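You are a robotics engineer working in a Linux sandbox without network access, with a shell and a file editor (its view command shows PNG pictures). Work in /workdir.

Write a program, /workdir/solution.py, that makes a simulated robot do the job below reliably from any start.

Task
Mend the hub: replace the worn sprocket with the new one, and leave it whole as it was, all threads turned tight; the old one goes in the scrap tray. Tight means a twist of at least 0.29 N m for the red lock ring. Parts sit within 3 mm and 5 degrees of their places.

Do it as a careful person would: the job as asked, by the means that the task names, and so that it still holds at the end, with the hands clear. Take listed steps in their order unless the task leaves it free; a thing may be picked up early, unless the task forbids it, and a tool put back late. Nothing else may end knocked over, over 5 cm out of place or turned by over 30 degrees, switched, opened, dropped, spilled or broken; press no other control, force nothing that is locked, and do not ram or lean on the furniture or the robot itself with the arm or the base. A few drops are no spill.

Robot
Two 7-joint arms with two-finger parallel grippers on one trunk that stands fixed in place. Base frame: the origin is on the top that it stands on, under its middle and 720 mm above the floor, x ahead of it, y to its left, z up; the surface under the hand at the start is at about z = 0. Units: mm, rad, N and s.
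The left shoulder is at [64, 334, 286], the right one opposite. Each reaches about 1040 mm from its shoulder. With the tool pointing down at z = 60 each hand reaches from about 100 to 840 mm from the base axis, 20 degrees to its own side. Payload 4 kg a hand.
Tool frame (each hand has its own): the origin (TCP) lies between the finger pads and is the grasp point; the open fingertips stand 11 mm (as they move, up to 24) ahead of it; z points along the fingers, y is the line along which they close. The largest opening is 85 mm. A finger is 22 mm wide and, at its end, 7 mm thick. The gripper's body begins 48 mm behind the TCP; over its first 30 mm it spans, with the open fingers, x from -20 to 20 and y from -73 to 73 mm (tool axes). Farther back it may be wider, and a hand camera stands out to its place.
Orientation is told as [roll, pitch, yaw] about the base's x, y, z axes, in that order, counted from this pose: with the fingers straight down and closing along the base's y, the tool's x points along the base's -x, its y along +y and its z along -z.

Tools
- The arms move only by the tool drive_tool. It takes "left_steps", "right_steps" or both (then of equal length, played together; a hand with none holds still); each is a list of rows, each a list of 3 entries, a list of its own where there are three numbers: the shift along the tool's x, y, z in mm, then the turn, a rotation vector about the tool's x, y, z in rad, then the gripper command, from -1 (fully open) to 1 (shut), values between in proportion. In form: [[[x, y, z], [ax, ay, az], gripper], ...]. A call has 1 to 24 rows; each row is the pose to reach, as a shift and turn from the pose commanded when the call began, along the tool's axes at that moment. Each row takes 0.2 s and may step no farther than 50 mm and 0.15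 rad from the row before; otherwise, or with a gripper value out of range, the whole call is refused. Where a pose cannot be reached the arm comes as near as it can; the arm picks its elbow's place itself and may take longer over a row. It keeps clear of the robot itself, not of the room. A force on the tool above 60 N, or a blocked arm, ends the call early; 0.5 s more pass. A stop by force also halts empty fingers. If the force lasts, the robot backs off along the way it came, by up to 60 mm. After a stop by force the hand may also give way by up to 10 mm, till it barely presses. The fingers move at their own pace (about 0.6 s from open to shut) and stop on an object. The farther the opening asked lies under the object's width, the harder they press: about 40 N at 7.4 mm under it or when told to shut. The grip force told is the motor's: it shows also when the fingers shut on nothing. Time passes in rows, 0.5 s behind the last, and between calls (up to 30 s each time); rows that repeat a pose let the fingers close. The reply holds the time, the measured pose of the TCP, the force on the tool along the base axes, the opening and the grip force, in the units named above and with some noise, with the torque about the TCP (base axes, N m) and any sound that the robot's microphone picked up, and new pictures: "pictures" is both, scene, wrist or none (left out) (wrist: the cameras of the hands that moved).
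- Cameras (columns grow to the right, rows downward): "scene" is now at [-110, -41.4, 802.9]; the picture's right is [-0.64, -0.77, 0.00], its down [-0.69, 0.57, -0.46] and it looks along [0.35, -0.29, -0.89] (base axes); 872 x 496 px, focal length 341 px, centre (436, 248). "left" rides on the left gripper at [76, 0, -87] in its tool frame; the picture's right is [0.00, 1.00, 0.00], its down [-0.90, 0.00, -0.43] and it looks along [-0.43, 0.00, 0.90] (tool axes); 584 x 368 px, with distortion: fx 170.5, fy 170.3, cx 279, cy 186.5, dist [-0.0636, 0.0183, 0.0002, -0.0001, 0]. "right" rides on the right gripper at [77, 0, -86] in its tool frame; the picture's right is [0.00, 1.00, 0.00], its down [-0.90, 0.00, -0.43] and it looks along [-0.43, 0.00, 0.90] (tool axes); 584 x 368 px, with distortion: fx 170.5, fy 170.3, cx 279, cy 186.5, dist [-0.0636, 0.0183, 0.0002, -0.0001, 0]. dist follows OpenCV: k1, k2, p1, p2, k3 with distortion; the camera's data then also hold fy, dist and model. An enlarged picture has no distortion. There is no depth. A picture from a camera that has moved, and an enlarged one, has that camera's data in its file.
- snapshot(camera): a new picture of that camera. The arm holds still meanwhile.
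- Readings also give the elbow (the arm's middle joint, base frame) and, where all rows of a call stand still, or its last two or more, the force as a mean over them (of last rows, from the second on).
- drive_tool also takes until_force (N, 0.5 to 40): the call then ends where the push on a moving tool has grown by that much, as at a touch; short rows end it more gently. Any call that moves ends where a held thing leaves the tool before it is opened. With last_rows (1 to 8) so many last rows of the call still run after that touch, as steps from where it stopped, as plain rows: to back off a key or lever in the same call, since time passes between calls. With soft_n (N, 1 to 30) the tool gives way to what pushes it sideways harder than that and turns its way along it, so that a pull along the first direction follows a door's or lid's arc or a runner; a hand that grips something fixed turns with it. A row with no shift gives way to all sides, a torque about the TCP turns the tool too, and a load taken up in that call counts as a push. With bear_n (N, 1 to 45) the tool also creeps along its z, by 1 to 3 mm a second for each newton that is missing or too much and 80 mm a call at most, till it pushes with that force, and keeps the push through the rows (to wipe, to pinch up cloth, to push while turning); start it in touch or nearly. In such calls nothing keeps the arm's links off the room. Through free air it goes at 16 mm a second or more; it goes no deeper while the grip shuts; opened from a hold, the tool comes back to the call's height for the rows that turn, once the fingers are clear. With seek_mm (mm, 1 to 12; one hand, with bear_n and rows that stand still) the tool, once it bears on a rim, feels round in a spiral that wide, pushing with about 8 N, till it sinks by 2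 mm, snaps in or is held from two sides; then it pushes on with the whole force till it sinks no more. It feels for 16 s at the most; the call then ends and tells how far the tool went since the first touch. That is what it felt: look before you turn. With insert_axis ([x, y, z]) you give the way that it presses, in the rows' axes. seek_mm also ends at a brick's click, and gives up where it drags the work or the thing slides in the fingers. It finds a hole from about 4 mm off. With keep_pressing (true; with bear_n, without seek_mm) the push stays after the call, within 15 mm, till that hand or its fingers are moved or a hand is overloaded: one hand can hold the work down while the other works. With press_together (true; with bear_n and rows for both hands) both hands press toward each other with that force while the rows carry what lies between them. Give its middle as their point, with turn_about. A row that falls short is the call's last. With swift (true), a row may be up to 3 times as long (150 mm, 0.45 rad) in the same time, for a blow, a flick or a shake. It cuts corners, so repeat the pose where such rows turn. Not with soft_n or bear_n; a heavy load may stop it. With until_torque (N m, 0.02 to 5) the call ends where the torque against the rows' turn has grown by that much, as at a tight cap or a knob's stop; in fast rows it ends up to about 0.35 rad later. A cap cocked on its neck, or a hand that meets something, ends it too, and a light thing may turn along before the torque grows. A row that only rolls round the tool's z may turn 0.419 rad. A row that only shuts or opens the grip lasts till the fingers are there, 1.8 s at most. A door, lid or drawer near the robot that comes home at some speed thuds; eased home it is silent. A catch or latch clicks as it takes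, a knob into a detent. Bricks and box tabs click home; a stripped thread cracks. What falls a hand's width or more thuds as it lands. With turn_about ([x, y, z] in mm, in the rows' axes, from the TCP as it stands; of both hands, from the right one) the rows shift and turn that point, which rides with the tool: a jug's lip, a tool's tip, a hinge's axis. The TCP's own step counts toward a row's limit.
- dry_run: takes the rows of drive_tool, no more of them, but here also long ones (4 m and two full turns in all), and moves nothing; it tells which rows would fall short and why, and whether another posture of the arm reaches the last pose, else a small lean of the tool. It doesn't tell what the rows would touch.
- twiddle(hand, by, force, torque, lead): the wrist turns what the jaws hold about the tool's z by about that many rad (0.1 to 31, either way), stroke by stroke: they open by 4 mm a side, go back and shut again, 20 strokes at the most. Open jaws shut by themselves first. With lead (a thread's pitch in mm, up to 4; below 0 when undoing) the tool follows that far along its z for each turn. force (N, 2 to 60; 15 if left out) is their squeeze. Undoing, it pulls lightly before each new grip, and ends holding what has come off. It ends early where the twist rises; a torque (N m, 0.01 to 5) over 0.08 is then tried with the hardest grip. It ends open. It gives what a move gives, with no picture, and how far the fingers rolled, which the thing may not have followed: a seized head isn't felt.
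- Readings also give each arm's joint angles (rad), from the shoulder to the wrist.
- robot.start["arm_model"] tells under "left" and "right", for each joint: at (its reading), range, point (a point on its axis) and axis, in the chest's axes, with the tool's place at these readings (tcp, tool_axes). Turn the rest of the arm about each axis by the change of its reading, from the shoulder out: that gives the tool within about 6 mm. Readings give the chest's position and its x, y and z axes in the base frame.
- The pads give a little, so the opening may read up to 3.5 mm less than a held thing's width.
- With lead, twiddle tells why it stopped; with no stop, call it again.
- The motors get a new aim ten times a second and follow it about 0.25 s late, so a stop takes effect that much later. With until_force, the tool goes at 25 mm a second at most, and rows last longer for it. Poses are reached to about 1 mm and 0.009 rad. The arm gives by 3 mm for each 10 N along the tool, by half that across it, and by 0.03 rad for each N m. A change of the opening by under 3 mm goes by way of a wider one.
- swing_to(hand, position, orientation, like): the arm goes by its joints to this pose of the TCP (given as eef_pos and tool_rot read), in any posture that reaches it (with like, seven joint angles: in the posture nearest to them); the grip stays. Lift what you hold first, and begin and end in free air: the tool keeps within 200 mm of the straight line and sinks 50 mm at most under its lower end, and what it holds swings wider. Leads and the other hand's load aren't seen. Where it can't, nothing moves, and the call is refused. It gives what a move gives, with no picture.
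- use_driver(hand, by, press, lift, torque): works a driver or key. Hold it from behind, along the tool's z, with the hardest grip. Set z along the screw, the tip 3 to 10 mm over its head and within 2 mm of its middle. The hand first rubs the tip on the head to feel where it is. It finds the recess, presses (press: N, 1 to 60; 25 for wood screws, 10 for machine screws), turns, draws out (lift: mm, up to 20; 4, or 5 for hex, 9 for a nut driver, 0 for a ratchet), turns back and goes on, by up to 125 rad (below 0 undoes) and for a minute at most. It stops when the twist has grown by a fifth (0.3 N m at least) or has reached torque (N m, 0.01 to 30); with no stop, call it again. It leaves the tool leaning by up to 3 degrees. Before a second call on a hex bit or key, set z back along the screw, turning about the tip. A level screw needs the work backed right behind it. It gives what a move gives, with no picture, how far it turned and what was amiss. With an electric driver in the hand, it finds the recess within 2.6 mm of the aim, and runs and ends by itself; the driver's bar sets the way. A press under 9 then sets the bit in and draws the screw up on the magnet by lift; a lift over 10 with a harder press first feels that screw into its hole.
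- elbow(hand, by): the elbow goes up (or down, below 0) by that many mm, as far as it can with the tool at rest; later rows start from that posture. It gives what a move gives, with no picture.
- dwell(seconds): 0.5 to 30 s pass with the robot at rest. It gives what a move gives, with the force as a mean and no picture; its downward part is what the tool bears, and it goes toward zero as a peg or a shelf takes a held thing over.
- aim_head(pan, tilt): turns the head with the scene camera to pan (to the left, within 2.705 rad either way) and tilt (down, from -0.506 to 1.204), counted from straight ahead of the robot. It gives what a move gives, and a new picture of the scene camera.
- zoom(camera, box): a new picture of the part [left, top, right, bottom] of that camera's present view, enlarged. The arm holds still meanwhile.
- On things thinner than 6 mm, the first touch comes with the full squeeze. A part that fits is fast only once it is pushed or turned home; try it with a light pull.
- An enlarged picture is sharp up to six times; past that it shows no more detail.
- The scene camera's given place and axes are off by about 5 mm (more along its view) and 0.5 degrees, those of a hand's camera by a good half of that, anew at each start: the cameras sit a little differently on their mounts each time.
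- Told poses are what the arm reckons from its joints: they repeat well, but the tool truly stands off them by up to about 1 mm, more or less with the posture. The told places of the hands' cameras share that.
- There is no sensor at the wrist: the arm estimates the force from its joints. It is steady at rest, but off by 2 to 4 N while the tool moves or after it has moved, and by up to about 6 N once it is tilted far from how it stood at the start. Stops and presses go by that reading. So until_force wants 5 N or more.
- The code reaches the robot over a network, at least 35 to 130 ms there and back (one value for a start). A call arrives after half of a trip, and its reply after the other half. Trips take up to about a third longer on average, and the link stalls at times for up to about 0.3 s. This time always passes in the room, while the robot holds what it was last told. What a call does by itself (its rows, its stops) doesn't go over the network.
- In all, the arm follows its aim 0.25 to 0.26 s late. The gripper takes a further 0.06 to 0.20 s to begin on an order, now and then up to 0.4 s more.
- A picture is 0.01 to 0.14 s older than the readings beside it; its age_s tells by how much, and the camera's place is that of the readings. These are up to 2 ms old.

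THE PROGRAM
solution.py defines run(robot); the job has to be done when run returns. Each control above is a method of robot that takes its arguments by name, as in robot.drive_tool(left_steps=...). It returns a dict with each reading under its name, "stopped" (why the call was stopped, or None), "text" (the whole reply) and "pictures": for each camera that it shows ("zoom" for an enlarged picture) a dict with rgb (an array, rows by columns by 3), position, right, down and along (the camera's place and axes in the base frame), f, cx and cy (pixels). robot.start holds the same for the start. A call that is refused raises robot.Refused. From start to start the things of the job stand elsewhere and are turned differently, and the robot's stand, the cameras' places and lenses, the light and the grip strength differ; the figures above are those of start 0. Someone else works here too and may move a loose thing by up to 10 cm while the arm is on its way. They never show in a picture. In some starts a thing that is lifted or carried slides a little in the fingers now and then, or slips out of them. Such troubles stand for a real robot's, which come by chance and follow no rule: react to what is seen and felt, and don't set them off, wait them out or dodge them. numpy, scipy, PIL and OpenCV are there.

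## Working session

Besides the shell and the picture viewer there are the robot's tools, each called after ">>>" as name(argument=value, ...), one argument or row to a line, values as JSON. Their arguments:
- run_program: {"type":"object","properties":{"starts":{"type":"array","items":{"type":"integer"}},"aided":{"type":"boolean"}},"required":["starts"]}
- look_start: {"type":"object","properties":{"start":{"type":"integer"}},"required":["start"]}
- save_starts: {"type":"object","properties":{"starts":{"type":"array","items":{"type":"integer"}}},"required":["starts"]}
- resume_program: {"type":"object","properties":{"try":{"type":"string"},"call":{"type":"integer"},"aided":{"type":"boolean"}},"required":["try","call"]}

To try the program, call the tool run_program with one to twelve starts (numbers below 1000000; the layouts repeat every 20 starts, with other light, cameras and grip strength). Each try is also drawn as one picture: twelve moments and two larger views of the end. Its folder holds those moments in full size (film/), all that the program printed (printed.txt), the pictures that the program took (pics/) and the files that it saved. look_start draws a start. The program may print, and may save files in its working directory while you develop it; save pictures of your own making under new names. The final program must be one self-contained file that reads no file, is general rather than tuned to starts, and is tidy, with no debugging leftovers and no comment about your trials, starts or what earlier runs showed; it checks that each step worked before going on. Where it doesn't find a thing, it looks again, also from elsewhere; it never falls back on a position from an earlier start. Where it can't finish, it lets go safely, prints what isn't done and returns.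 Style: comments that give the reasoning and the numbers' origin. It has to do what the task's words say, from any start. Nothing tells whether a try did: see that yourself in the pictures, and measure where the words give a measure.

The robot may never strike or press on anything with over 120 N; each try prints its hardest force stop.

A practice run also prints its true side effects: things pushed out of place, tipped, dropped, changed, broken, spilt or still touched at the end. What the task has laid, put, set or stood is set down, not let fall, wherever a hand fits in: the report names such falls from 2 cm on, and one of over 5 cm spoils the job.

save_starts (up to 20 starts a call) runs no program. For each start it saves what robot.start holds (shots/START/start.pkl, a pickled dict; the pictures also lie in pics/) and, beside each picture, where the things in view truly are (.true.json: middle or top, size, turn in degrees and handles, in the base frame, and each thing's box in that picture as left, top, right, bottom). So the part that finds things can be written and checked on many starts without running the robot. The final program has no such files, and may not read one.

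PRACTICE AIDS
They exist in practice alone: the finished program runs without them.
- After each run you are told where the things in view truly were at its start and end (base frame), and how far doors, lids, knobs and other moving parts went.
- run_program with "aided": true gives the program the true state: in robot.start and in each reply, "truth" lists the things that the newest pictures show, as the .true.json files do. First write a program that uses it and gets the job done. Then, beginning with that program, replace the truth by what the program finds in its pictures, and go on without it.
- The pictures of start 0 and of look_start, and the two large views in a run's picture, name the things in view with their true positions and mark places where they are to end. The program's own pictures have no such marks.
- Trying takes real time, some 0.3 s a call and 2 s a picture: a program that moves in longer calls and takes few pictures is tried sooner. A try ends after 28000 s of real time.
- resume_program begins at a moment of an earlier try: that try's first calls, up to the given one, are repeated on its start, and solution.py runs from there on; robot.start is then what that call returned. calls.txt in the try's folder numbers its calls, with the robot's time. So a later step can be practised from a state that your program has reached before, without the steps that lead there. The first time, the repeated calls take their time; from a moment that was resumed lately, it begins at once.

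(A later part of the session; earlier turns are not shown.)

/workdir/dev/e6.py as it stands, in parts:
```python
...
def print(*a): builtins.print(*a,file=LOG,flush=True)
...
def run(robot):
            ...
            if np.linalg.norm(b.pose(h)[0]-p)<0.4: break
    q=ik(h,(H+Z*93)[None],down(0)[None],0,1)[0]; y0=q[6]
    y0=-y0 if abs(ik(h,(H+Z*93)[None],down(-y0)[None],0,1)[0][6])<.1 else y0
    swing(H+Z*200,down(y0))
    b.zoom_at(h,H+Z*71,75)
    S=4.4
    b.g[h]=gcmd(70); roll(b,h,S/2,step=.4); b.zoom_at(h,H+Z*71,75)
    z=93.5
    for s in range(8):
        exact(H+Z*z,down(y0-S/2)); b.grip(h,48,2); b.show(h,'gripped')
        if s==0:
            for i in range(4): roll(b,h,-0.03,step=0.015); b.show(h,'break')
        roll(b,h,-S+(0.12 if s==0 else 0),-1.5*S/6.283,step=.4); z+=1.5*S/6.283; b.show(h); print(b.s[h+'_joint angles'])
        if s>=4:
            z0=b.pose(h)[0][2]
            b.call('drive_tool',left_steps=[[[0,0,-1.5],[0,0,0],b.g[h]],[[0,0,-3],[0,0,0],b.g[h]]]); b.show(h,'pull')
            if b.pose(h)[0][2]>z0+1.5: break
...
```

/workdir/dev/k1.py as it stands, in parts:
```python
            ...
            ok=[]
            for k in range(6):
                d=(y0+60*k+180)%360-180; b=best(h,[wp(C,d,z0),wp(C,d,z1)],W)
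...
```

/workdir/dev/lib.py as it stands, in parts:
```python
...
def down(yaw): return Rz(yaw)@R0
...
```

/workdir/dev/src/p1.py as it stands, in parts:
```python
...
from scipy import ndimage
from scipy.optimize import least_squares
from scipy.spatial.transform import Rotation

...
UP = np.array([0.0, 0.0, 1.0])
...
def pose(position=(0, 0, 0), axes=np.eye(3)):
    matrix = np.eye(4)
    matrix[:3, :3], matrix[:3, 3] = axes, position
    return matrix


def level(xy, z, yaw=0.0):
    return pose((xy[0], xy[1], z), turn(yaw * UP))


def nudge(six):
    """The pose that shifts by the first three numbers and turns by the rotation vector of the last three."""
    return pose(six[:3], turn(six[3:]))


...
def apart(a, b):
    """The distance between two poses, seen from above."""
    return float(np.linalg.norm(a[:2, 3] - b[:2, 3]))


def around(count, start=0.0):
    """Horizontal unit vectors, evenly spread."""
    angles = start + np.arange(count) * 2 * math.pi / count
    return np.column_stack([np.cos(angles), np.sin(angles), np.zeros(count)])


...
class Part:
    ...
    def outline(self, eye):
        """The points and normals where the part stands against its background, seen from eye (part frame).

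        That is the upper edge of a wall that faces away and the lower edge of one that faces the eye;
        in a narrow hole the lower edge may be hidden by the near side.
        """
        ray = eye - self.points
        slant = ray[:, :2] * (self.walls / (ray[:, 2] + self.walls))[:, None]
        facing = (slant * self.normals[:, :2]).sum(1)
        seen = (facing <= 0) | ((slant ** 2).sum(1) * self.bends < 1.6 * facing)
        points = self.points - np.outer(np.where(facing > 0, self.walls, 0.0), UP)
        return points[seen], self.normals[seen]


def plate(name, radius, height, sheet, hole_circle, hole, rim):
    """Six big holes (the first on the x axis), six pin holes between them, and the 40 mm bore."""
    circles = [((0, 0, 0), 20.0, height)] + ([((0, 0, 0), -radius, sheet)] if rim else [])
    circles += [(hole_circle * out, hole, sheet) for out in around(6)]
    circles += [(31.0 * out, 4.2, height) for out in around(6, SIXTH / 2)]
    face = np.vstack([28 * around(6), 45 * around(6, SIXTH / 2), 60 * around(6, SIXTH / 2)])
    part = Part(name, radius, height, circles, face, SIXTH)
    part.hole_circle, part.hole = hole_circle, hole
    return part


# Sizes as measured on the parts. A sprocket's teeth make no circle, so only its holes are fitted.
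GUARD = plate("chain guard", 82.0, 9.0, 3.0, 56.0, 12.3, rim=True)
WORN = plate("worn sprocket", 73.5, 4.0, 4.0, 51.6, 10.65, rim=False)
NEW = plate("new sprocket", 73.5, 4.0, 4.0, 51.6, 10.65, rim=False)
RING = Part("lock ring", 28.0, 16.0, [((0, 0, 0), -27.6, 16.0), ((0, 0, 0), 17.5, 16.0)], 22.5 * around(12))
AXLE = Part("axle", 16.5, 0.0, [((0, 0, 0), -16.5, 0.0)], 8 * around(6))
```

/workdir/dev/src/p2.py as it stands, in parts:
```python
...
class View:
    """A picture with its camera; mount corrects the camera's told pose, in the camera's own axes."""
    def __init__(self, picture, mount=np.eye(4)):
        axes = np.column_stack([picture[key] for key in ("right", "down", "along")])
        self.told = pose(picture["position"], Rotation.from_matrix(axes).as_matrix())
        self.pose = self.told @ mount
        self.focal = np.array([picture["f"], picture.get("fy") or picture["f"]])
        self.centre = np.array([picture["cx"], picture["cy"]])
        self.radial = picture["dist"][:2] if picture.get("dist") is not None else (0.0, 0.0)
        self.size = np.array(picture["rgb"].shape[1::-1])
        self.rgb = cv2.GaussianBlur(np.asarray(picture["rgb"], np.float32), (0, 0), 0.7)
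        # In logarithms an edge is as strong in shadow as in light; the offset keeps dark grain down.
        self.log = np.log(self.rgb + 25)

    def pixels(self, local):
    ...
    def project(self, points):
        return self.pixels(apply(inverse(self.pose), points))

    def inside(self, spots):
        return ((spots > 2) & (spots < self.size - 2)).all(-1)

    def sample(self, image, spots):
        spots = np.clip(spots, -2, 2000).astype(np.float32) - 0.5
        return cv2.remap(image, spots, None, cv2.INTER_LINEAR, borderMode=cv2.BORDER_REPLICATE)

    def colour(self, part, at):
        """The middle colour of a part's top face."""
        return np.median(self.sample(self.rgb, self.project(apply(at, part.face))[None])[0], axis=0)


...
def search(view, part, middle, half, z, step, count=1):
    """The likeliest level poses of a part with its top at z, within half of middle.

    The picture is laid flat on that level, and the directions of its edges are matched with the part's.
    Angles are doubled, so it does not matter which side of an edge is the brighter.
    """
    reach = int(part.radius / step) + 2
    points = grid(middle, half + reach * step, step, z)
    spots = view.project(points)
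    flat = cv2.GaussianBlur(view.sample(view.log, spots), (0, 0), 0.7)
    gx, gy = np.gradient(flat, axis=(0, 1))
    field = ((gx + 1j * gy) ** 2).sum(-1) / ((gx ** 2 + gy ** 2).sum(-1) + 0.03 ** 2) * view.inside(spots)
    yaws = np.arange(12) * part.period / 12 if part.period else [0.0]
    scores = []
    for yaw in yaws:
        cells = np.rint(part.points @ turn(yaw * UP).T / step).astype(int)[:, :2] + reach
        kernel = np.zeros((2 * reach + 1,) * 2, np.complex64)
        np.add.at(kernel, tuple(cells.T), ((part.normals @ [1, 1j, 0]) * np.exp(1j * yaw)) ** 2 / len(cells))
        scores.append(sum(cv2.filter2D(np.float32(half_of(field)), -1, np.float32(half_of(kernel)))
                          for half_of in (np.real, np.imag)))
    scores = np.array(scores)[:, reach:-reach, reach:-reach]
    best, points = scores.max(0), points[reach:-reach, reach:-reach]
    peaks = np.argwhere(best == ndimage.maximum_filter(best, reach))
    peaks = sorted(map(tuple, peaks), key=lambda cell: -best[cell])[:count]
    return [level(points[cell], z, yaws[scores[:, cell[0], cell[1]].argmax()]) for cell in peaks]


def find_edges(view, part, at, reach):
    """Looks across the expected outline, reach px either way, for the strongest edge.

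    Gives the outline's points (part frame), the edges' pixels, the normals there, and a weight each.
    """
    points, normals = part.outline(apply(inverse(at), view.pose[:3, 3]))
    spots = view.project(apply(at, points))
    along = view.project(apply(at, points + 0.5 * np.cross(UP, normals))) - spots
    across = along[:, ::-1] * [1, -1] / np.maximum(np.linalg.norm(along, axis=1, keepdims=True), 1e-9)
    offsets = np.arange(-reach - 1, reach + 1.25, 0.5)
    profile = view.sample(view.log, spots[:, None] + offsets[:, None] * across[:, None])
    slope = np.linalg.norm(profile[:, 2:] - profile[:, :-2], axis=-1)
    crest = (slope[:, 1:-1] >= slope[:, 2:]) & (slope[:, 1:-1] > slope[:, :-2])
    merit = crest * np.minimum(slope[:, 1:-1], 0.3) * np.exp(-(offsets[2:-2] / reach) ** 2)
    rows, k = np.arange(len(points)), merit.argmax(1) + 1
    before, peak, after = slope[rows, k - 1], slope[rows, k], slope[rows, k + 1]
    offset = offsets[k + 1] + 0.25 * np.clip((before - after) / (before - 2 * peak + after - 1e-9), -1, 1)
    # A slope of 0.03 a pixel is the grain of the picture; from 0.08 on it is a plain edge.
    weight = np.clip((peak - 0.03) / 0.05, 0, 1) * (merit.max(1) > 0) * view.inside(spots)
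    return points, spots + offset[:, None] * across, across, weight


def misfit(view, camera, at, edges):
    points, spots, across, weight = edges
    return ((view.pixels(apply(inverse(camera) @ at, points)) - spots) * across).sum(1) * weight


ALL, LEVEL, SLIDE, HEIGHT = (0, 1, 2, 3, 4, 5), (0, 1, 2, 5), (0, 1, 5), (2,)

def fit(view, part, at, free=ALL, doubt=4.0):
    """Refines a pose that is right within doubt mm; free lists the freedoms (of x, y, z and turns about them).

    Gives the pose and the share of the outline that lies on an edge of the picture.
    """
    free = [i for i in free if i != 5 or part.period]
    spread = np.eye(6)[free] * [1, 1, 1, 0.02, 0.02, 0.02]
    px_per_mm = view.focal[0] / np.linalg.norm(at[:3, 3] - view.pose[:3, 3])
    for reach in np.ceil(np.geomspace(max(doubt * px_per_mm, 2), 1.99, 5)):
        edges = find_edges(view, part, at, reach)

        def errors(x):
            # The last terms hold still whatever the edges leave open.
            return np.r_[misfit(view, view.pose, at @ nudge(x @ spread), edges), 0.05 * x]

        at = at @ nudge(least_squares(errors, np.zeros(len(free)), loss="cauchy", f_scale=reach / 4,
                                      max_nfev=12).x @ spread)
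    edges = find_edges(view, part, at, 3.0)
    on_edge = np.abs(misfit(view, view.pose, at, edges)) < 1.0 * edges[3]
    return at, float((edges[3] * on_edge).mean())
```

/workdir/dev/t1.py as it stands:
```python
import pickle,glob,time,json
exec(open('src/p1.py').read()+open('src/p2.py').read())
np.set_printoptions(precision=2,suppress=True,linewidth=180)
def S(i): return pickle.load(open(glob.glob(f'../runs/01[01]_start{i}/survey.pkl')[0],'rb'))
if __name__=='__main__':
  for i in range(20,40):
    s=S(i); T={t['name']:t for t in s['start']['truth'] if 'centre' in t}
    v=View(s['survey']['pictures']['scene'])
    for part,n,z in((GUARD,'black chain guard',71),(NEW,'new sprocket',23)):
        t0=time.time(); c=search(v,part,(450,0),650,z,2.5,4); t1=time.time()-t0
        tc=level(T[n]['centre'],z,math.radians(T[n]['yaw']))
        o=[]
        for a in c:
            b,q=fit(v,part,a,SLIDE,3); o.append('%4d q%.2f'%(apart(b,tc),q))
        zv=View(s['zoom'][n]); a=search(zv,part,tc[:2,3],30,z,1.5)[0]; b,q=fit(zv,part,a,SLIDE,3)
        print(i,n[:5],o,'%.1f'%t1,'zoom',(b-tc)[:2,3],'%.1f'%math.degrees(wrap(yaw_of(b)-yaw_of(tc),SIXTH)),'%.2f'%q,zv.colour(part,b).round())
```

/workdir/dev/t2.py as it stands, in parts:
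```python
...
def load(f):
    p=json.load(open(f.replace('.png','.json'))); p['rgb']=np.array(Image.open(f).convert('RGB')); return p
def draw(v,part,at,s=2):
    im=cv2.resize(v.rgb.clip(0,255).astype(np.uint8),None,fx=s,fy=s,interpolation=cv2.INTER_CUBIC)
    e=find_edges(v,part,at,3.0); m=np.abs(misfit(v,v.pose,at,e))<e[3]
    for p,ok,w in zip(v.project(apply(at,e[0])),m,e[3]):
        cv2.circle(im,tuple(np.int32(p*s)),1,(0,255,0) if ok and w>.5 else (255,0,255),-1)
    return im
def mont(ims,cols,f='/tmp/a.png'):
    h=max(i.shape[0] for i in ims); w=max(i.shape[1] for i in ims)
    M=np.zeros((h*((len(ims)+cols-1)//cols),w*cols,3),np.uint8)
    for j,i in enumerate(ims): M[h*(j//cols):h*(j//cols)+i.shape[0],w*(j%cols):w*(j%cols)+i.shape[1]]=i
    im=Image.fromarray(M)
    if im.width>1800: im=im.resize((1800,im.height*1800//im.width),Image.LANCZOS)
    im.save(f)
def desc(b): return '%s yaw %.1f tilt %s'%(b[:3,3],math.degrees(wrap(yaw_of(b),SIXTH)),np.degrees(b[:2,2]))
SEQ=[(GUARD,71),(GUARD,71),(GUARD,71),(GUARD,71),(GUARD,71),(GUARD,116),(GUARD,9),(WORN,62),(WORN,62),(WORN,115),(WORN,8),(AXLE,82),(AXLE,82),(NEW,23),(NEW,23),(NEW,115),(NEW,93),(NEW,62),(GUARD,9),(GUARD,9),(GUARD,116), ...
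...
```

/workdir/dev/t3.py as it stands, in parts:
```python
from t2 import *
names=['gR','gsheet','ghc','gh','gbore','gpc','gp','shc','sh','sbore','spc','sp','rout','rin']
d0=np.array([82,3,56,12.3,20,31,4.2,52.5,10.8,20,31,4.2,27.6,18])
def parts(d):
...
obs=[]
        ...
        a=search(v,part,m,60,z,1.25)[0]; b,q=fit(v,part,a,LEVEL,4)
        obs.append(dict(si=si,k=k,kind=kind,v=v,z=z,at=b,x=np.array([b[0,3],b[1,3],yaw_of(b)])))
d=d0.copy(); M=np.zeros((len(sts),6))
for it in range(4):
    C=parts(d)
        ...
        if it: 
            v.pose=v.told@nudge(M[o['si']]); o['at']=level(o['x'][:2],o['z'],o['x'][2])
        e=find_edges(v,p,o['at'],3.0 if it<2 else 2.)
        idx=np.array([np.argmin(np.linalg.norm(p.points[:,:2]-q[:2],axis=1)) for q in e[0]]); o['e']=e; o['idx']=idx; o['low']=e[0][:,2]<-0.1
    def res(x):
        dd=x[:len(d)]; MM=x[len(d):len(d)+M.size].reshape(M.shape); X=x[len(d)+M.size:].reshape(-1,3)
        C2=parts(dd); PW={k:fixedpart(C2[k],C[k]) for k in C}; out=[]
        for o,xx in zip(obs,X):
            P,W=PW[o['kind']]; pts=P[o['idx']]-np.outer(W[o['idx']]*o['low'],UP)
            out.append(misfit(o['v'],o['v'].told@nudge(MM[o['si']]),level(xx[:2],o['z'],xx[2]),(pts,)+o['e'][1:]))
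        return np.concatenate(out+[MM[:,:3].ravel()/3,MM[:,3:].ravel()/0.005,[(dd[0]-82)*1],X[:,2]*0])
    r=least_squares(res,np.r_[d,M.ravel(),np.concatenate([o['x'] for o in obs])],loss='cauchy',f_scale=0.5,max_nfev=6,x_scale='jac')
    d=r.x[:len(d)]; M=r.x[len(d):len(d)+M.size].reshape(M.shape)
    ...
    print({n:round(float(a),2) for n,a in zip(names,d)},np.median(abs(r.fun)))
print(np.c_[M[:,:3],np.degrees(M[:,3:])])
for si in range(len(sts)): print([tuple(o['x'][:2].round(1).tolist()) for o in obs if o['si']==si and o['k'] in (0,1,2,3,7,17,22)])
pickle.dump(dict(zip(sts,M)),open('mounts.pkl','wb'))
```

```bash
cd /workdir/dev; python - <<'EOF'
s=open('src/p2.py').read()
s=s.replace('''ALL, LEVEL''','''def solve(errors, doubts, scale):
    """Gauss-Newton from zero. Errors well over scale count for little; doubts say how far each unknown may be off."""
    doubts = np.asarray(doubts, float)
    x = np.zeros(len(doubts))
    base = errors(x)
    slopes = np.column_stack([(errors(step) - base) * 100 for step in np.diag(doubts / 100)])
    for _ in range(12):
        weights = 1 / (1 + ((base + slopes @ x) / scale) ** 2) ** 2
        x = np.linalg.solve(slopes.T * weights @ slopes + np.eye(len(x)), -slopes.T * weights @ base)
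    return x * doubts


ALL, LEVEL''')
a=s.index('    free = [i for i in free'); b=s.index('    edges = find_edges(view, part, at, 3.0)')
s=s[:a]+'''    axes = np.eye(6)[[i for i in free if i != 5 or part.period]]
    px_per_mm = view.focal[0] / np.linalg.norm(at[:3, 3] - view.pose[:3, 3])
    for reach in np.ceil(np.geomspace(max(doubt * px_per_mm, 2), 1.99, 7)):
        edges = find_edges(view, part, at, reach)
        at = at @ nudge(solve(lambda x: misfit(view, view.pose, at @ nudge(x @ axes), edges),
                              axes @ [5, 5, 5, 0.1, 0.1, 0.1], reach / 2) @ axes)
'''+s[b:]
open('src/p2.py','w').write(s)
s=open('src/p1.py').read().replace('from scipy.optimize import least_squares\n',''); open('src/p1.py','w').write(s)
s=open('t3.py').read()
a=s.index('    r=least_squares'); b=s.index('    d=r.x')
s=s[:a]+'''    x0=np.r_[d,M.ravel(),np.concatenate([o['x'] for o in obs])]
    db=np.r_[np.ones(len(d))*2,np.tile([3,3,3,.01,.01,.01],len(sts)),np.tile([5,5,.1],len(obs))]
    r=types.SimpleNamespace(); r.x=x0+solve(lambda x:res(x0+x),db,[4,2,1,1,1,1][it]); r.fun=res(r.x)
'''+s[b:]
s=s.replace('range(4):','range(6):').replace('(dd[0]-82)*1','(dd[0]-82)*.01')
open('t3.py','w').write(s)
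EOF
time python t3.py
```

```text
{'gR': 81.76, 'gsheet': 2.74, 'ghc': 55.92, 'gh': 12.43, 'gbore': 20.24, 'gpc': 31.08, 'gp': 4.31, 'shc': 52.62, 'sh': 11.12, 'sbore': 20.47, 'spc': 31.35, 'sp': 4.38, 'rout': 27.45, 'rin': 18.35} 0.2873408102207997
{'gR': 81.75, 'gsheet': 2.53, 'ghc': 55.9, 'gh': 12.44, 'gbore': 20.31, 'gpc': 31.07, 'gp': 4.37, 'shc': 52.38, 'sh': 11.13, 'sbore': 20.46, 'spc': 31.29, 'sp': 4.42, 'rout': 27.43, 'rin': 18.4} 0.26434965475450745
{'gR': 81.58, 'gsheet': 2.65, 'ghc': 55.76, 'gh': 12.41, 'gbore': 20.24, 'gpc': 30.95, 'gp': 4.37, 'shc': 52.11, 'sh': 11.04, 'sbore': 20.3, 'spc': 31.1, 'sp': 4.38, 'rout': 27.4, 'rin': 18.35} 0.21250318382920672
{'gR': 81.58, 'gsheet': 2.68, 'ghc': 55.76, 'gh': 12.41, 'gbore': 20.24, 'gpc': 30.95, 'gp': 4.38, 'shc': 52.07, 'sh': 11.01, 'sbore': 20.27, 'spc': 31.07, 'sp': 4.36, 'rout': 27.4, 'rin': 18.35} 0.20414583272795844
{'gR': 81.58, 'gsheet': 2.68, 'ghc': 55.76, 'gh': 12.41, 'gbore': 20.24, 'gpc': 30.95, 'gp': 4.38, 'shc': 52.07, 'sh': 11.01, 'sbore': 20.27, 'spc': 31.06, 'sp': 4.36, 'rout': 27.41, 'rin': 18.35} 0.20262000605255048
{'gR': 81.57, 'gsheet': 2.69, 'ghc': 55.76, 'gh': 12.41, 'gbore': 20.24, 'gpc': 30.95, 'gp': 4.38, 'shc': 52.07, 'sh': 11.01, 'sbore': 20.27, 'spc': 31.06, 'sp': 4.36, 'rout': 27.42, 'rin': 18.35} 0.2030890453433036
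[[-0.25 -0.23  5.05  0.05  0.08  0.44]
 [-1.2  -0.23  4.48  0.18 -0.04  0.15]
 [ 0.61 -0.01 -0.25  0.1  -0.21  0.23]
 [ 1.11 -1.79  5.28 -0.12 -0.3  -0.25]
 [ 0.42 -0.34  4.22  0.3  -0.33  0.37]]
[(599.6, 141.5), (599.1, 137.3), (596.4, 139.0), (601.4, 140.4), (601.7, 140.1), (601.3, 140.9), (601.8, 140.4)]
[(600.8, 140.0), (600.1, 140.4), (600.8, 140.7), (599.9, 140.1), (600.3, 140.1), (600.4, 139.9), (600.1, 140.5)]
[(499.8, 90.4), (499.9, 89.7), (499.6, 89.7), (500.8, 90.3), (500.7, 90.5), (500.5, 90.7), (500.3, 90.5)]
[(550.3, 141.6), (550.4, 137.4), (547.0, 138.9), (551.9, 140.0), (551.7, 140.6), (551.5, 140.2), (551.4, 140.1)]
[(599.9, 90.5), (600.3, 90.8), (600.2, 90.6), (600.0, 90.2), (600.0, 90.0), (599.7, 90.6), (600.1, 90.9)]
real	0m19.113s
user	0m21.992s
sys	0m1.276s
```

```bash
cd /workdir/dev; python - <<'EOF'
s=open('src/p2.py').read()
a=s.index('    profile = view.sample(view.log'); b=s.index('    return points, spots + offset')
s=s[:a]+'''    profile = view.sample(view.rgb, spots[:, None] + offsets[:, None] * across[:, None])
    change = profile[:, 2:] - profile[:, :-2]
    slope = np.linalg.norm(change, axis=-1)
    strength = np.linalg.norm(change / (profile[:, 1:-1] + 25), axis=-1)[:, 1:-1]
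    crest = (slope[:, 1:-1] >= slope[:, 2:]) & (slope[:, 1:-1] > slope[:, :-2])
    merit = crest * np.minimum(strength, 0.3) * np.exp(-(offsets[2:-2] / reach) ** 2)
    rows, k = np.arange(len(points)), merit.argmax(1)
    before, peak, after = (slope[rows, k + i] for i in range(3))
    offset = offsets[k + 2] + 0.25 * np.clip((before - after) / (before - 2 * peak + after - 1e-6), -1, 1)
    # A change of 3 % a pixel is the grain of the picture; from 8 % on it is a plain edge.
    weight = np.clip(((crest * strength)[rows, k] - 0.03) / 0.05, 0, 1) * view.inside(spots)
'''+s[b:]
s=s.replace('''        # In logarithms an edge is as strong in shadow as in light; the offset keeps dark grain down.
        self.log = np.log(self.rgb + 25)
''','')
s=s.replace('''    flat = cv2.GaussianBlur(view.sample(view.log, spots), (0, 0), 0.7)
''','''    # In logarithms an edge is as strong in shadow as in light; the offset keeps dark grain down.
    flat = cv2.GaussianBlur(np.log(view.sample(view.rgb, spots) + 25), (0, 0), 0.7)
''')
open('src/p2.py','w').write(s)
s=open('t3.py').read()
s=s.replace("X[:,2]*0])","np.concatenate([(xx[:2]-HUB[o['si']])*2 for o,xx in zip(obs,X) if o['k'] in (0,1,2,3,7,11,12)])])")
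s=s.replace("obs=[]\n","obs=[]; HUB=np.array([[600,140],[600,140],[500,90],[550,140],[600,90.]])\n")
s=s.replace("'rout','rin']","'rout','rin','ar','az']").replace("27.6,18])","27.6,18,17.5,1])").replace("'r':[(","'a':[((0,0,-D['az']),-D['ar'],0)],'r':[(").replace("23:'r'}","23:'r',11:'a',12:'a'}")
s=s.replace("o['low']=e[0][:,2]<-0.1","o['low']=(e[0][:,2]<-0.1)&(o['kind']!='a')")
s=s.replace("        obs.append(","        if kind=='a': b=level(HUB[si],83); z=83\n        obs.append(")
s=s.replace("3.0 if it<2 else 2.","(8. if o['kind']=='a' and it<3 else 3.0 if it<4 else 2.)").replace("[4,2,1,1,1,1]","[8,6,4,2,1,1,1,1]").replace("range(6):","range(8):").replace("(0,1,2,3,7,17,22)","(0,1,2,3,7,11,12,17,22)")
open('t3.py','w').write(s)
EOF
time python t3.py | tail -13
```

```text
{'gR': 81.64, 'gsheet': 2.94, 'ghc': 55.81, 'gh': 12.43, 'gbore': 20.25, 'gpc': 30.93, 'gp': 4.39, 'shc': 51.95, 'sh': 10.96, 'sbore': 20.33, 'spc': 31.08, 'sp': 4.48, 'rout': 27.44, 'rin': 18.36, 'ar': 18.08, 'az': 3.37} 0.17036213018665974
{'gR': 81.64, 'gsheet': 2.96, 'ghc': 55.81, 'gh': 12.43, 'gbore': 20.25, 'gpc': 30.92, 'gp': 4.4, 'shc': 51.94, 'sh': 10.96, 'sbore': 20.32, 'spc': 31.07, 'sp': 4.47, 'rout': 27.44, 'rin': 18.36, 'ar': 18.1, 'az': 3.5} 0.16985944383246468
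{'gR': 81.64, 'gsheet': 2.95, 'ghc': 55.81, 'gh': 12.43, 'gbore': 20.25, 'gpc': 30.93, 'gp': 4.39, 'shc': 51.94, 'sh': 10.96, 'sbore': 20.32, 'spc': 31.07, 'sp': 4.47, 'rout': 27.44, 'rin': 18.36, 'ar': 18.1, 'az': 3.5} 0.169590148448095
[[ 1.45 -0.34  5.17 -0.03  0.07  0.43]
 [-1.23 -0.56  4.72  0.06 -0.02  0.14]
 [ 1.29 -0.02 -0.21  0.08 -0.2   0.23]
 [ 2.96 -1.83  5.3  -0.15 -0.31 -0.27]
 [ 0.49 -0.4   4.26  0.27 -0.33  0.41]]
[(598.8, 140.0), (598.4, 138.9), (598.0, 139.3), (599.9, 139.7), (600.1, 139.4), (599.8, 140.2), (600.2, 139.7), (600.1, 139.5), (600.2, 139.3)]
[(600.5, 140.1), (600.3, 140.6), (600.8, 140.6), (599.8, 140.1), (600.3, 140.2), (600.4, 140.1), (600.0, 140.5), (599.8, 140.0), (600.0, 139.8)]
[(499.4, 89.8), (499.8, 90.4), (500.3, 89.7), (500.1, 90.0), (500.1, 90.2), (499.9, 90.4), (499.7, 90.2), (500.2, 90.0), (500.2, 90.0)]
[(549.5, 140.0), (549.6, 139.0), (548.8, 139.3), (550.3, 139.2), (550.1, 139.7), (549.9, 139.4), (549.8, 139.3), (548.5, 138.0), (550.1, 139.6)]
[(599.8, 90.4), (600.3, 91.0), (600.3, 90.6), (599.9, 90.2), (600.0, 90.0), (599.6, 90.6), (600.0, 90.9), (600.0, 90.5), (600.0, 90.2)]
real	0m29.548s
user	0m34.392s
sys	0m2.093s
```

```bash
cd /workdir/dev; python - <<'EOF'
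s=open('t3.py').read()
s=s.replace("M=np.zeros((len(sts),6))","M=np.zeros((len(sts),7))").replace("nudge(M[o['si']])","nudge(M[o['si']][:6]); v.focal=o['f']*(1+M[o['si'],6])").replace("obs.append(dict(","obs.append(dict(f=v.focal.copy(),")
s=s.replace("            out.append(misfit(o['v'],o['v'].told@nudge(MM[o['si']])","            o['v'].focal=o['f']*(1+MM[o['si'],6])\n            out.append(misfit(o['v'],o['v'].told@nudge(MM[o['si']][:6])").replace("MM[:,3:].ravel()/0.005","MM[:,3:6].ravel()/0.005").replace("[3,3,3,.01,.01,.01]","[3,3,3,.01,.01,.01,.02]").replace("np.degrees(M[:,3:])]","np.degrees(M[:,3:6]),100*M[:,6]]").replace("pickle.dump","#")
open('t3f.py','w').write(s)
EOF
time python t3f.py | tail -11
```

```text
{'gR': 81.95, 'gsheet': 3.03, 'ghc': 56.04, 'gh': 12.49, 'gbore': 20.34, 'gpc': 31.05, 'gp': 4.42, 'shc': 52.15, 'sh': 11.01, 'sbore': 20.41, 'spc': 31.19, 'sp': 4.48, 'rout': 27.56, 'rin': 18.43, 'ar': 16.75, 'az': -0.2} 0.17234334704947585
[[ 1.38 -0.51  5.42 -0.05  0.07  0.43 -0.55]
 [-1.13 -0.71  4.96  0.04 -0.03  0.15 -0.54]
 [ 1.12 -0.16 -0.23  0.05 -0.2   0.23 -0.39]
 [ 2.28 -1.98  5.29 -0.19 -0.31 -0.28 -0.4 ]
 [ 0.44 -0.72  4.86  0.22 -0.33  0.39 -0.75]]
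[(599.0, 140.1), (598.3, 138.7), (597.9, 139.3), (600.0, 139.7), (600.3, 139.4), (599.9, 140.3), (600.4, 139.7), (599.4, 139.1), (600.2, 139.5)]
[(600.6, 140.0), (600.1, 140.6), (600.9, 140.6), (599.8, 140.1), (600.2, 140.1), (600.3, 140.1), (599.9, 140.5), (599.0, 139.6), (600.0, 140.0)]
[(499.5, 90.0), (499.8, 90.2), (500.1, 89.7), (500.3, 90.1), (500.2, 90.3), (500.0, 90.6), (499.8, 90.3), (499.5, 89.7), (500.4, 90.2)]
[(549.9, 140.6), (549.9, 138.4), (548.1, 139.1), (550.9, 139.5), (550.7, 140.1), (550.5, 139.8), (550.4, 139.7), (549.9, 139.1), (549.9, 141.1)]
[(600.0, 90.4), (600.2, 90.9), (600.2, 90.7), (600.0, 90.1), (600.0, 89.9), (599.7, 90.6), (600.1, 90.9), (599.8, 89.8), (600.1, 90.2)]
real	0m29.038s
user	0m34.252s
sys	0m1.774s
```

```bash
cd /workdir/dev; python - <<'EOF'
s=open('src/p1.py').read()
a=s.index('        seen = (facing <= 0)'); b=s.index('def plate(')
s=s[:a]+'''        lower = (facing > 0) & ((slant ** 2).sum(1) * self.bends < 1.6 * facing)
        upper = (facing <= 0) | (facing > 2.5)
        return (np.vstack([self.points[upper], (self.points - np.outer(self.walls, UP))[lower]]),
                np.vstack([self.normals[upper], self.normals[lower]]))


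'''+s[b:]
s=s.replace('''        That is the upper edge of a wall that faces away and the lower edge of one that faces the eye;
        in a narrow hole the lower edge may be hidden by the near side.''','''        A wall that faces away shows its upper edge. One that faces the eye shows its lower edge, unless the
        near side of a narrow hole hides that, and its upper edge too where the two lie 2.5 mm apart.''').replace('The points and normals where the part stands against its background, seen from eye (part frame).','The points and normals of the edges that show from eye (part frame).')
s=s.replace('20.0, height','20.35, height').replace('4.2, height','4.4, height').replace('56.0, 12.3','56.0, 12.5').replace('51.6, 10.65','52.1, 11.0').replace('-27.6, 16.0','-27.55, 16.0').replace('17.5, 16.0','18.4, 16.0').replace('"axle", 16.5, 0.0, [((0, 0, 0), -16.5, 0.0)]','"axle", 18.0, 10.0, [((0, 0, 0), -18.0, 10.0)]')
open('src/p1.py','w').write(s)
EOF
cat > t4.py <<'EOF'
from t2 import *
import sys
M=pickle.load(open('mounts.pkl','rb')); ims=[]
for st in M:
    fs=sorted(glob.glob(f'../runs/009_start{st}/pics/*zoom.png'))
    for k in map(int,sys.argv[1:]):
        part,z=SEQ[k]; z=81 if part is AXLE else z
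        v=View(load(fs[k]),nudge(M[st])); c=v.pose[:3,3]; ray=v.pose[:3,:3]@np.r_[(v.size/2-v.centre)/v.focal,1]; m=c+ray*(z-c[2])/ray[2]
        a=search(v,part,m,60,z,1.25)[0]; b,q=fit(v,part,a,ALL if part is not AXLE else SLIDE,4); im=draw(v,part,b,1)
        ex=''
        if k in (16,17,21,22,3,7):
            a,qa=fit(v,AXLE,level(np.round(b[:2,3],-1)+[1,-1],81),SLIDE,2.5); ex='axle %s %.2f'%(a[:2,3],qa); im=draw(v,AXLE,a,1)
        print(st,k,part.name[:5],desc(b),'q %.2f'%q,v.colour(part,b).round(),ex); ims.append(im)
mont(ims[:12],3)
EOF
python t4.py 23 24 25 16 21 17; python t4.py 5 9 15 13 11 12 3 7
```

```text
1 23 lock  [428.14 311.05  13.74] yaw 0.0 tilt [ 1.14 -0.33] q 0.65 [252.  68.  59.] 
1 24 lock  [428.17 310.71  14.52] yaw 0.0 tilt [ 0.86 -0.24] q 0.66 [174.  32.  24.] 
1 25 lock  [598.71 137.64 116.23] yaw 0.0 tilt [-0.39  1.58] q 0.66 [116.  14.   7.] 
1 16 new s [600.07 139.6   92.32] yaw -0.7 tilt [ 0.11 -0.27] q 0.68 [156. 106.  25.] axle [599.85 139.93] 0.84
1 21 chain [599.41 140.31 101.43] yaw -0.5 tilt [ 1.64 -2.08] q 0.57 [73. 64. 56.] axle [599.82 139.79] 0.84
1 17 new s [599.84 140.2   62.2 ] yaw -0.1 tilt [ 0.46 -0.3 ] q 0.79 [176. 120.  31.] axle [599.84 140.07] 1.00
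6 23 lock  [429.51 311.52  14.1 ] yaw 0.0 tilt [ 1.03 -0.45] q 0.63 [240.  62.  54.] 
6 24 lock  [428.97 311.38  14.19] yaw 0.0 tilt [ 0.97 -0.46] q 0.64 [150.  26.  19.] 
6 25 lock  [601.76 139.91 117.44] yaw 0.0 tilt [-0.44  0.87] q 0.61 [121.  15.   7.] 
6 16 new s [599.9  140.14  92.86] yaw -0.3 tilt [-0.03 -0.03] q 0.65 [168. 119.  30.] axle [599.91 140.22] 0.97
6 21 chain [600.21 141.44 103.29] yaw -0.0 tilt [-0.08  0.24] q 0.56 [78. 69. 62.] axle [600.09 140.29] 0.90
6 17 new s [600.4  140.13  62.51] yaw 0.2 tilt [ 0.46 -0.58] q 0.73 [169. 120.  32.] axle [599.97 140.38] 0.94
7 23 lock  [329.57 260.69  14.34] yaw 0.0 tilt [ 0.53 -0.23] q 0.67 [195.  36.  28.] 
7 24 lock  [329.36 261.16  14.95] yaw 0.0 tilt [ 0.65 -0.24] q 0.64 [164.  33.  27.] 
7 25 lock  [500.51  89.37 117.19] yaw -0.0 tilt [0.05 1.59] q 0.71 [75.  6.  3.] 
7 16 new s [500.45  91.32  93.16] yaw 0.1 tilt [0.13 0.04] q 0.69 [110.  78.  18.] axle [499.94  90.53] 0.90
7 21 chain [499.7   90.65 102.45] yaw -0.1 tilt [0.45 0.18] q 0.60 [54. 50. 46.] axle [499.79  90.45] 0.73
7 17 new s [499.94  90.35  61.66] yaw -0.5 tilt [ 0.28 -0.22] q 0.77 [106.  75.  19.] axle [499.9   90.33] 1.00
10 23 lock  [378.78 311.12  14.02] yaw 0.0 tilt [ 0.71 -0.39] q 0.65 [235.  45.  35.] 
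10 24 lock  [378.69 311.06  14.49] yaw 0.0 tilt [ 0.5  -0.22] q 0.65 [123.  22.  16.] 
10 25 lock  [549.68 138.63 117.09] yaw 0.0 tilt [-0.29  0.88] q 0.72 [98. 10.  5.] 
10 16 new s [549.7  139.29  92.24] yaw -0.1 tilt [ 0.5  -0.23] q 0.67 [127.  87.  20.] axle [549.83 139.8 ] 0.92
10 21 chain [550.2  140.21 102.25] yaw -0.1 tilt [ 0.06 -0.01] q 0.57 [58. 52. 47.] axle [549.83 139.63] 0.76
10 17 new s [549.96 139.3   61.51] yaw -0.3 tilt [ 0.28 -0.39] q 0.78 [149. 103.  27.] axle [550.09 139.59] 0.98
11 23 lock  [429.69 260.93  13.77] yaw 0.0 tilt [ 0.93 -0.42] q 0.67 [194.  40.  31.] 
11 24 lock  [429.12 261.77  14.67] yaw -0.0 tilt [ 0.71 -0.28] q 0.63 [182.  43.  36.] 
11 25 lock  [600.36  88.34 116.59] yaw 0.0 tilt [-0.4   0.97] q 0.67 [85. 11.  5.] 
11 16 new s [600.69  90.44  92.96] yaw -0.6 tilt [0.18 0.17] q 0.68 [122.  92.  23.] axle [599.87  90.48] 0.84
11 21 chain [600.59  90.8  102.06] yaw 0.0 tilt [ 0.5  -0.67] q 0.58 [52. 52. 48.] axle [599.82  90.68] 0.75
11 17 new s [599.72  90.59  61.86] yaw -0.2 tilt [ 0.32 -0.29] q 0.77 [114.  87.  22.] axle [599.63  90.47] 1.00
1 5 chain [599.33 140.81 113.35] yaw -0.2 tilt [0.51 0.23] q 0.80 [64. 55. 49.] 
1 9 worn  [599.41 140.76 112.12] yaw -0.2 tilt [ 1.66 -2.29] q 0.80 [122.  96.  68.] 
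1 15 new s [787.55 250.03 114.09] yaw 21.4 tilt [ 0.95 -1.15] q 0.82 [174. 120.  30.] 
1 13 new s [788.85 250.11  24.87] yaw 22.2 tilt [-0.78  0.5 ] q 0.84 [166. 115.  30.] 
1 11 axle [600.02 139.73  81.  ] yaw 0.0 tilt [0. 0.] q 1.00 [200. 181. 163.] 
1 12 axle [599.53 140.37  81.  ] yaw 0.0 tilt [0. 0.] q 0.58 [187. 164. 143.] 
1 3 chain [599.97 139.55  70.38] yaw -0.1 tilt [ 0.06 -0.02] q 0.78 [64. 56. 49.] axle [599.73 139.96] 0.90
1 7 worn  [600.2  139.37  61.58] yaw 0.3 tilt [0.03 0.02] q 0.77 [116.  91.  66.] axle [599.73 139.71] 0.90
6 5 chain [600.12 140.54 115.06] yaw 0.0 tilt [-0.05  0.04] q 0.78 [64. 58. 50.] 
6 9 worn  [600.16 140.9  113.43] yaw -0.3 tilt [ 0.59 -0.11] q 0.81 [125. 101.  72.] 
6 15 new s [841.92  31.54 114.36] yaw -15.9 tilt [ 0.61 -0.37] q 0.76 [156. 108.  27.] 
6 13 new s [841.77  30.48  24.7 ] yaw -16.0 tilt [-0.98  0.18] q 0.83 [162. 111.  28.] 
6 11 axle [599.73 140.24  81.  ] yaw 0.0 tilt [0. 0.] q 1.00 [213. 196. 178.] 
6 12 axle [599.53 140.67  81.  ] yaw 0.0 tilt [0. 0.] q 0.71 [178. 162. 142.] 
6 3 chain [599.92 140.    70.22] yaw -0.1 tilt [ 0.1  -0.03] q 0.73 [65. 58. 52.] axle [599.66 140.55] 0.87
6 7 worn  [600.36 140.07  61.56] yaw -0.2 tilt [ 0.11 -0.06] q 0.75 [123.  99.  72.] axle [599.73 140.44] 0.78
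7 5 chain [499.57  91.3  113.82] yaw 0.1 tilt [-0.05 -0.14] q 0.82 [40. 37. 33.] 
7 9 worn  [499.24  90.38 112.4 ] yaw -0.1 tilt [ 0.3  -1.59] q 0.82 [80. 66. 49.] 
7 15 new s [728.38 105.98 113.78] yaw -20.4 tilt [ 0.59 -0.09] q 0.80 [117.  83.  20.] 
7 13 new s [728.79 106.    24.26] yaw -20.1 tilt [-2.    0.61] q 0.80 [106.  74.  17.] 
7 11 axle [500.08  90.2   81.  ] yaw 0.0 tilt [0. 0.] q 1.00 [133. 125. 116.] 
7 12 axle [499.54  91.03  81.  ] yaw 0.0 tilt [0. 0.] q 0.67 [129. 119. 106.] 
7 3 chain [500.22  89.91  70.38] yaw -0.1 tilt [0.02 0.03] q 0.77 [44. 41. 37.] axle [500.02  90.25] 1.00
7 7 worn  [500.16  90.08  61.16] yaw 0.2 tilt [0.04 0.08] q 0.78 [78. 65. 48.] axle [499.88  90.28] 1.00
10 5 chain [550.53 140.3  114.23] yaw 0.2 tilt [ 0.35 -0.5 ] q 0.80 [51. 45. 41.] 
10 9 worn  [549.59 139.71 113.07] yaw 0.1 tilt [ 0.51 -0.73] q 0.80 [86. 68. 51.] 
10 15 new s [800.55 176.58 112.94] yaw 27.8 tilt [ 1.22 -0.38] q 0.78 [120.  82.  19.] 
10 13 new s [800.49 176.58  25.35] yaw 27.6 tilt [-0.59  0.27] q 0.77 [116.  79.  19.] 
10 11 axle [550.04 139.39  81.  ] yaw 0.0 tilt [0. 0.] q 1.00 [151. 139. 129.] 
10 12 axle [549.47 140.6   81.  ] yaw 0.0 tilt [0. 0.] q 0.71 [151. 135. 120.] 
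10 3 chain [550.33 139.07  70.58] yaw -0.0 tilt [-0.01 -0.01] q 0.74 [53. 47. 43.] axle [550.16 139.34] 1.00
10 7 worn  [550.17 139.62  61.17] yaw -0.1 tilt [0.   0.01] q 0.79 [87. 70. 51.] axle [549.82 139.9 ] 1.00
11 5 chain [599.62  90.72 113.98] yaw -0.2 tilt [-0.06 -0.09] q 0.81 [48. 47. 43.] 
11 9 worn  [599.62  90.79 112.17] yaw -0.1 tilt [ 0.17 -0.42] q 0.84 [83. 74. 54.] 
11 15 new s [772.01  43.34 114.16] yaw 28.8 tilt [ 0.06 -0.02] q 0.81 [119.  90.  21.] 
11 13 new s [773.28  43.64  25.34] yaw 29.1 tilt [-0.81  0.4 ] q 0.81 [108.  81.  19.] 
11 11 axle [599.89  90.58  81.  ] yaw 0.0 tilt [0. 0.] q 1.00 [141. 142. 130.] 
11 12 axle [599.43  91.22  81.  ] yaw 0.0 tilt [0. 0.] q 0.78 [131. 129. 115.] 
11 3 chain [599.98  90.11  70.45] yaw -0.2 tilt [ 0.04 -0.02] q 0.76 [44. 44. 39.] axle [599.81  90.41] 0.98
11 7 worn  [600.04  89.85  61.05] yaw -0.4 tilt [ 0.1  -0.06] q 0.77 [75. 66. 49.] axle [599.65  90.57] 1.00
```

```bash
cd /workdir/dev; grep -A1 -E "^ring|red lock ring \[4[23]" ../runs/009_start1/log.txt | head; cat > t5.py <<'EOF'
from t2 import *
M=pickle.load(open('mounts.pkl','rb')); ims=[]
for st in (1,7):
    fs=sorted(glob.glob(f'../runs/009_start{st}/pics/*zoom.png'))
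    for k in (23,24,0):
        part,z=SEQ[k]
        if k==0: part,z=RING,87
        v=View(load(fs[k]),nudge(M[st])); c=v.pose[:3,3]; ray=v.pose[:3,:3]@np.r_[(v.size/2-v.centre)/v.focal,1]; m=c+ray*(z-c[2])/ray[2]
        a=search(v,part,m,60,z,1.25)[0]; b,q=fit(v,part,a,LEVEL,4); im=draw(v,part,b,2); print(desc(b),q)
        u=v.project(b[None,:3,3])[0]*2; r=290 if k else 150; im=im[max(0,int(u[1]-r)):int(u[1]+r),int(u[0]-r):int(u[0]+r)]; ims.append(cv2.resize(im,(580,580)))
mont(ims,3)
EOF
python t5.py
```

```text
ring down #63 t=108.1 left [430.1, 310.1, 23.0] [0.002, 0.0, 2.798] F [0.7, 0.9, 2.4] T [-0.21, 0.16, -0.02] w 55.2 17.6
      red lock ring [430.0, 310.0, 8.0] 121.0 0
swing [-0.43  0.39 -0.63  1.94  0.29  0.9  -0.01] [-0.06  0.6   0.    1.93 -1.35  0.71  2.24] [-0.079, 0.602, -0.023, 1.932, -1.332, 0.7, 2.227] 7.5
--
      red lock ring [430.0, 310.0, 8.0] 121.0 0
ring #205 t=252.1 left [430.3, 309.5, 22.9] [-0.001, 0.009, 2.798] F [-0.3, 1.7, 0.9] T [-0.43, 0.03, 0.03] w 55.2 18.0
      red lock ring [600.0, 139.0, 110.0] -115.0 1
[428.34 310.96  14.29] yaw 0.0 tilt [0. 0.] 0.5631868839263916
[428.57 310.59  15.24] yaw 0.0 tilt [0. 0.] 0.5755814909934998
[598.65 140.06  86.81] yaw 0.0 tilt [0. 0.] 0.6256157755851746
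[329.64 260.65  14.53] yaw 0.0 tilt [0. 0.] 0.6410242319107056
[329.7  260.97  15.45] yaw 0.0 tilt [0. 0.] 0.636964738368988
[499.27  89.83  86.68] yaw 0.0 tilt [0. 0.] 0.7420979738235474
```

View /tmp/a.png

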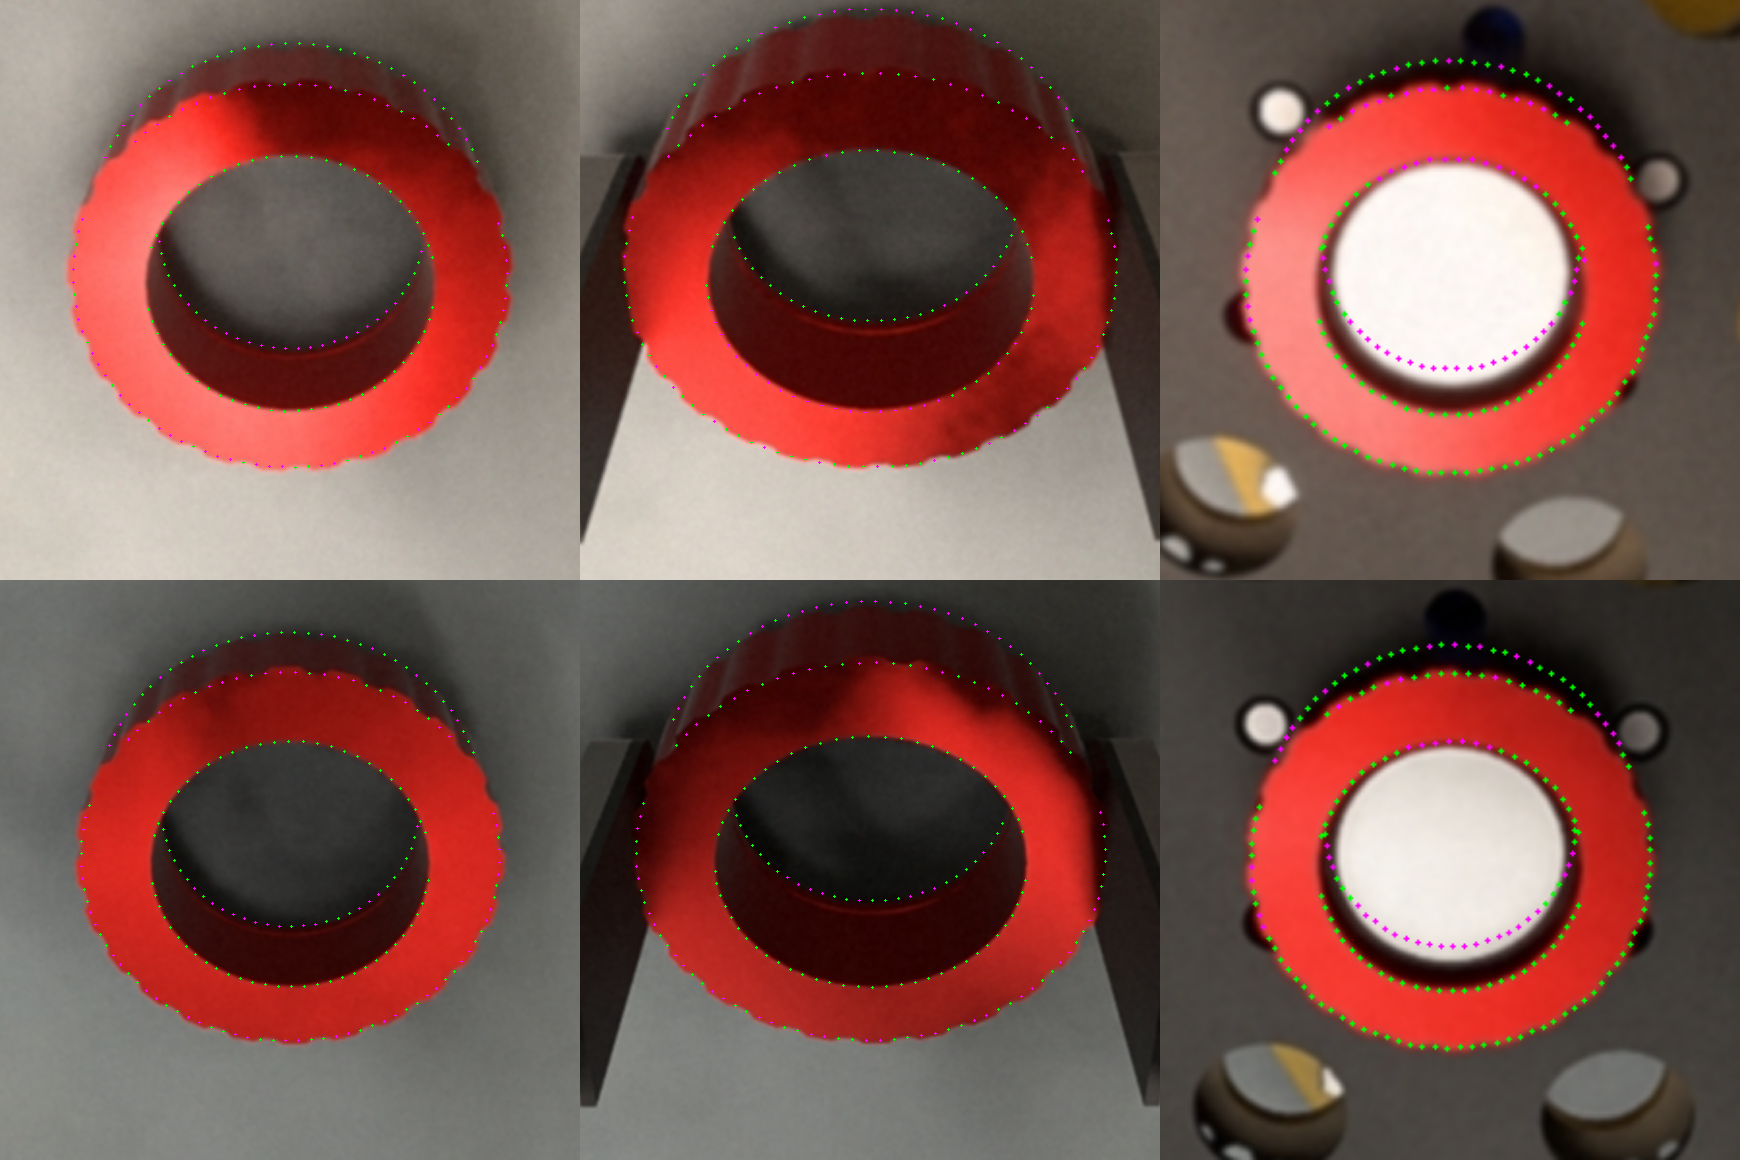

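```bash
cd /workdir/dev; sed -i 's/((0, 0, 0), 18.4, 16.0)/((0, 0, 0), 18.4, 0.0)/' src/p1.py; cat > t6.py <<'EOF'
from t2 import *
ims=[]
for i in (20,23,25,26,29,33):
    s=S(i); T={t['name']:t for t in s['start']['truth'] if 'centre' in t}
    v=View(s['survey']['pictures']['scene']); H=np.array(T['red lock ring']['centre']); H[2]=0
    L=np.log(cv2.GaussianBlur(v.rgb,(0,0),1.2)+8)
    P=np.vstack([H+r*around(40) for r in (130,170,210)]); c=np.median(v.sample(L,v.project(P)[None])[0],0)
    D=L-c; warm=D[...,0]-D[...,2]; gr=D[...,1]-(D[...,0]+D[...,2])/2; lum=D[...,1]
    g=np.hypot(*np.gradient(L.mean(-1)))
    ims+= [v.rgb.clip(0,255).astype(np.uint8), cv2.applyColorMap(np.uint8(np.clip(128+warm*400,0,255)),cv2.COLORMAP_JET)[...,::-1], cv2.applyColorMap(np.uint8(np.clip(g*255/0.04,0,255)),cv2.COLORMAP_JET)[...,::-1]]
mont(ims,3)
EOF
python t6.py
```

```text
(no output)
```

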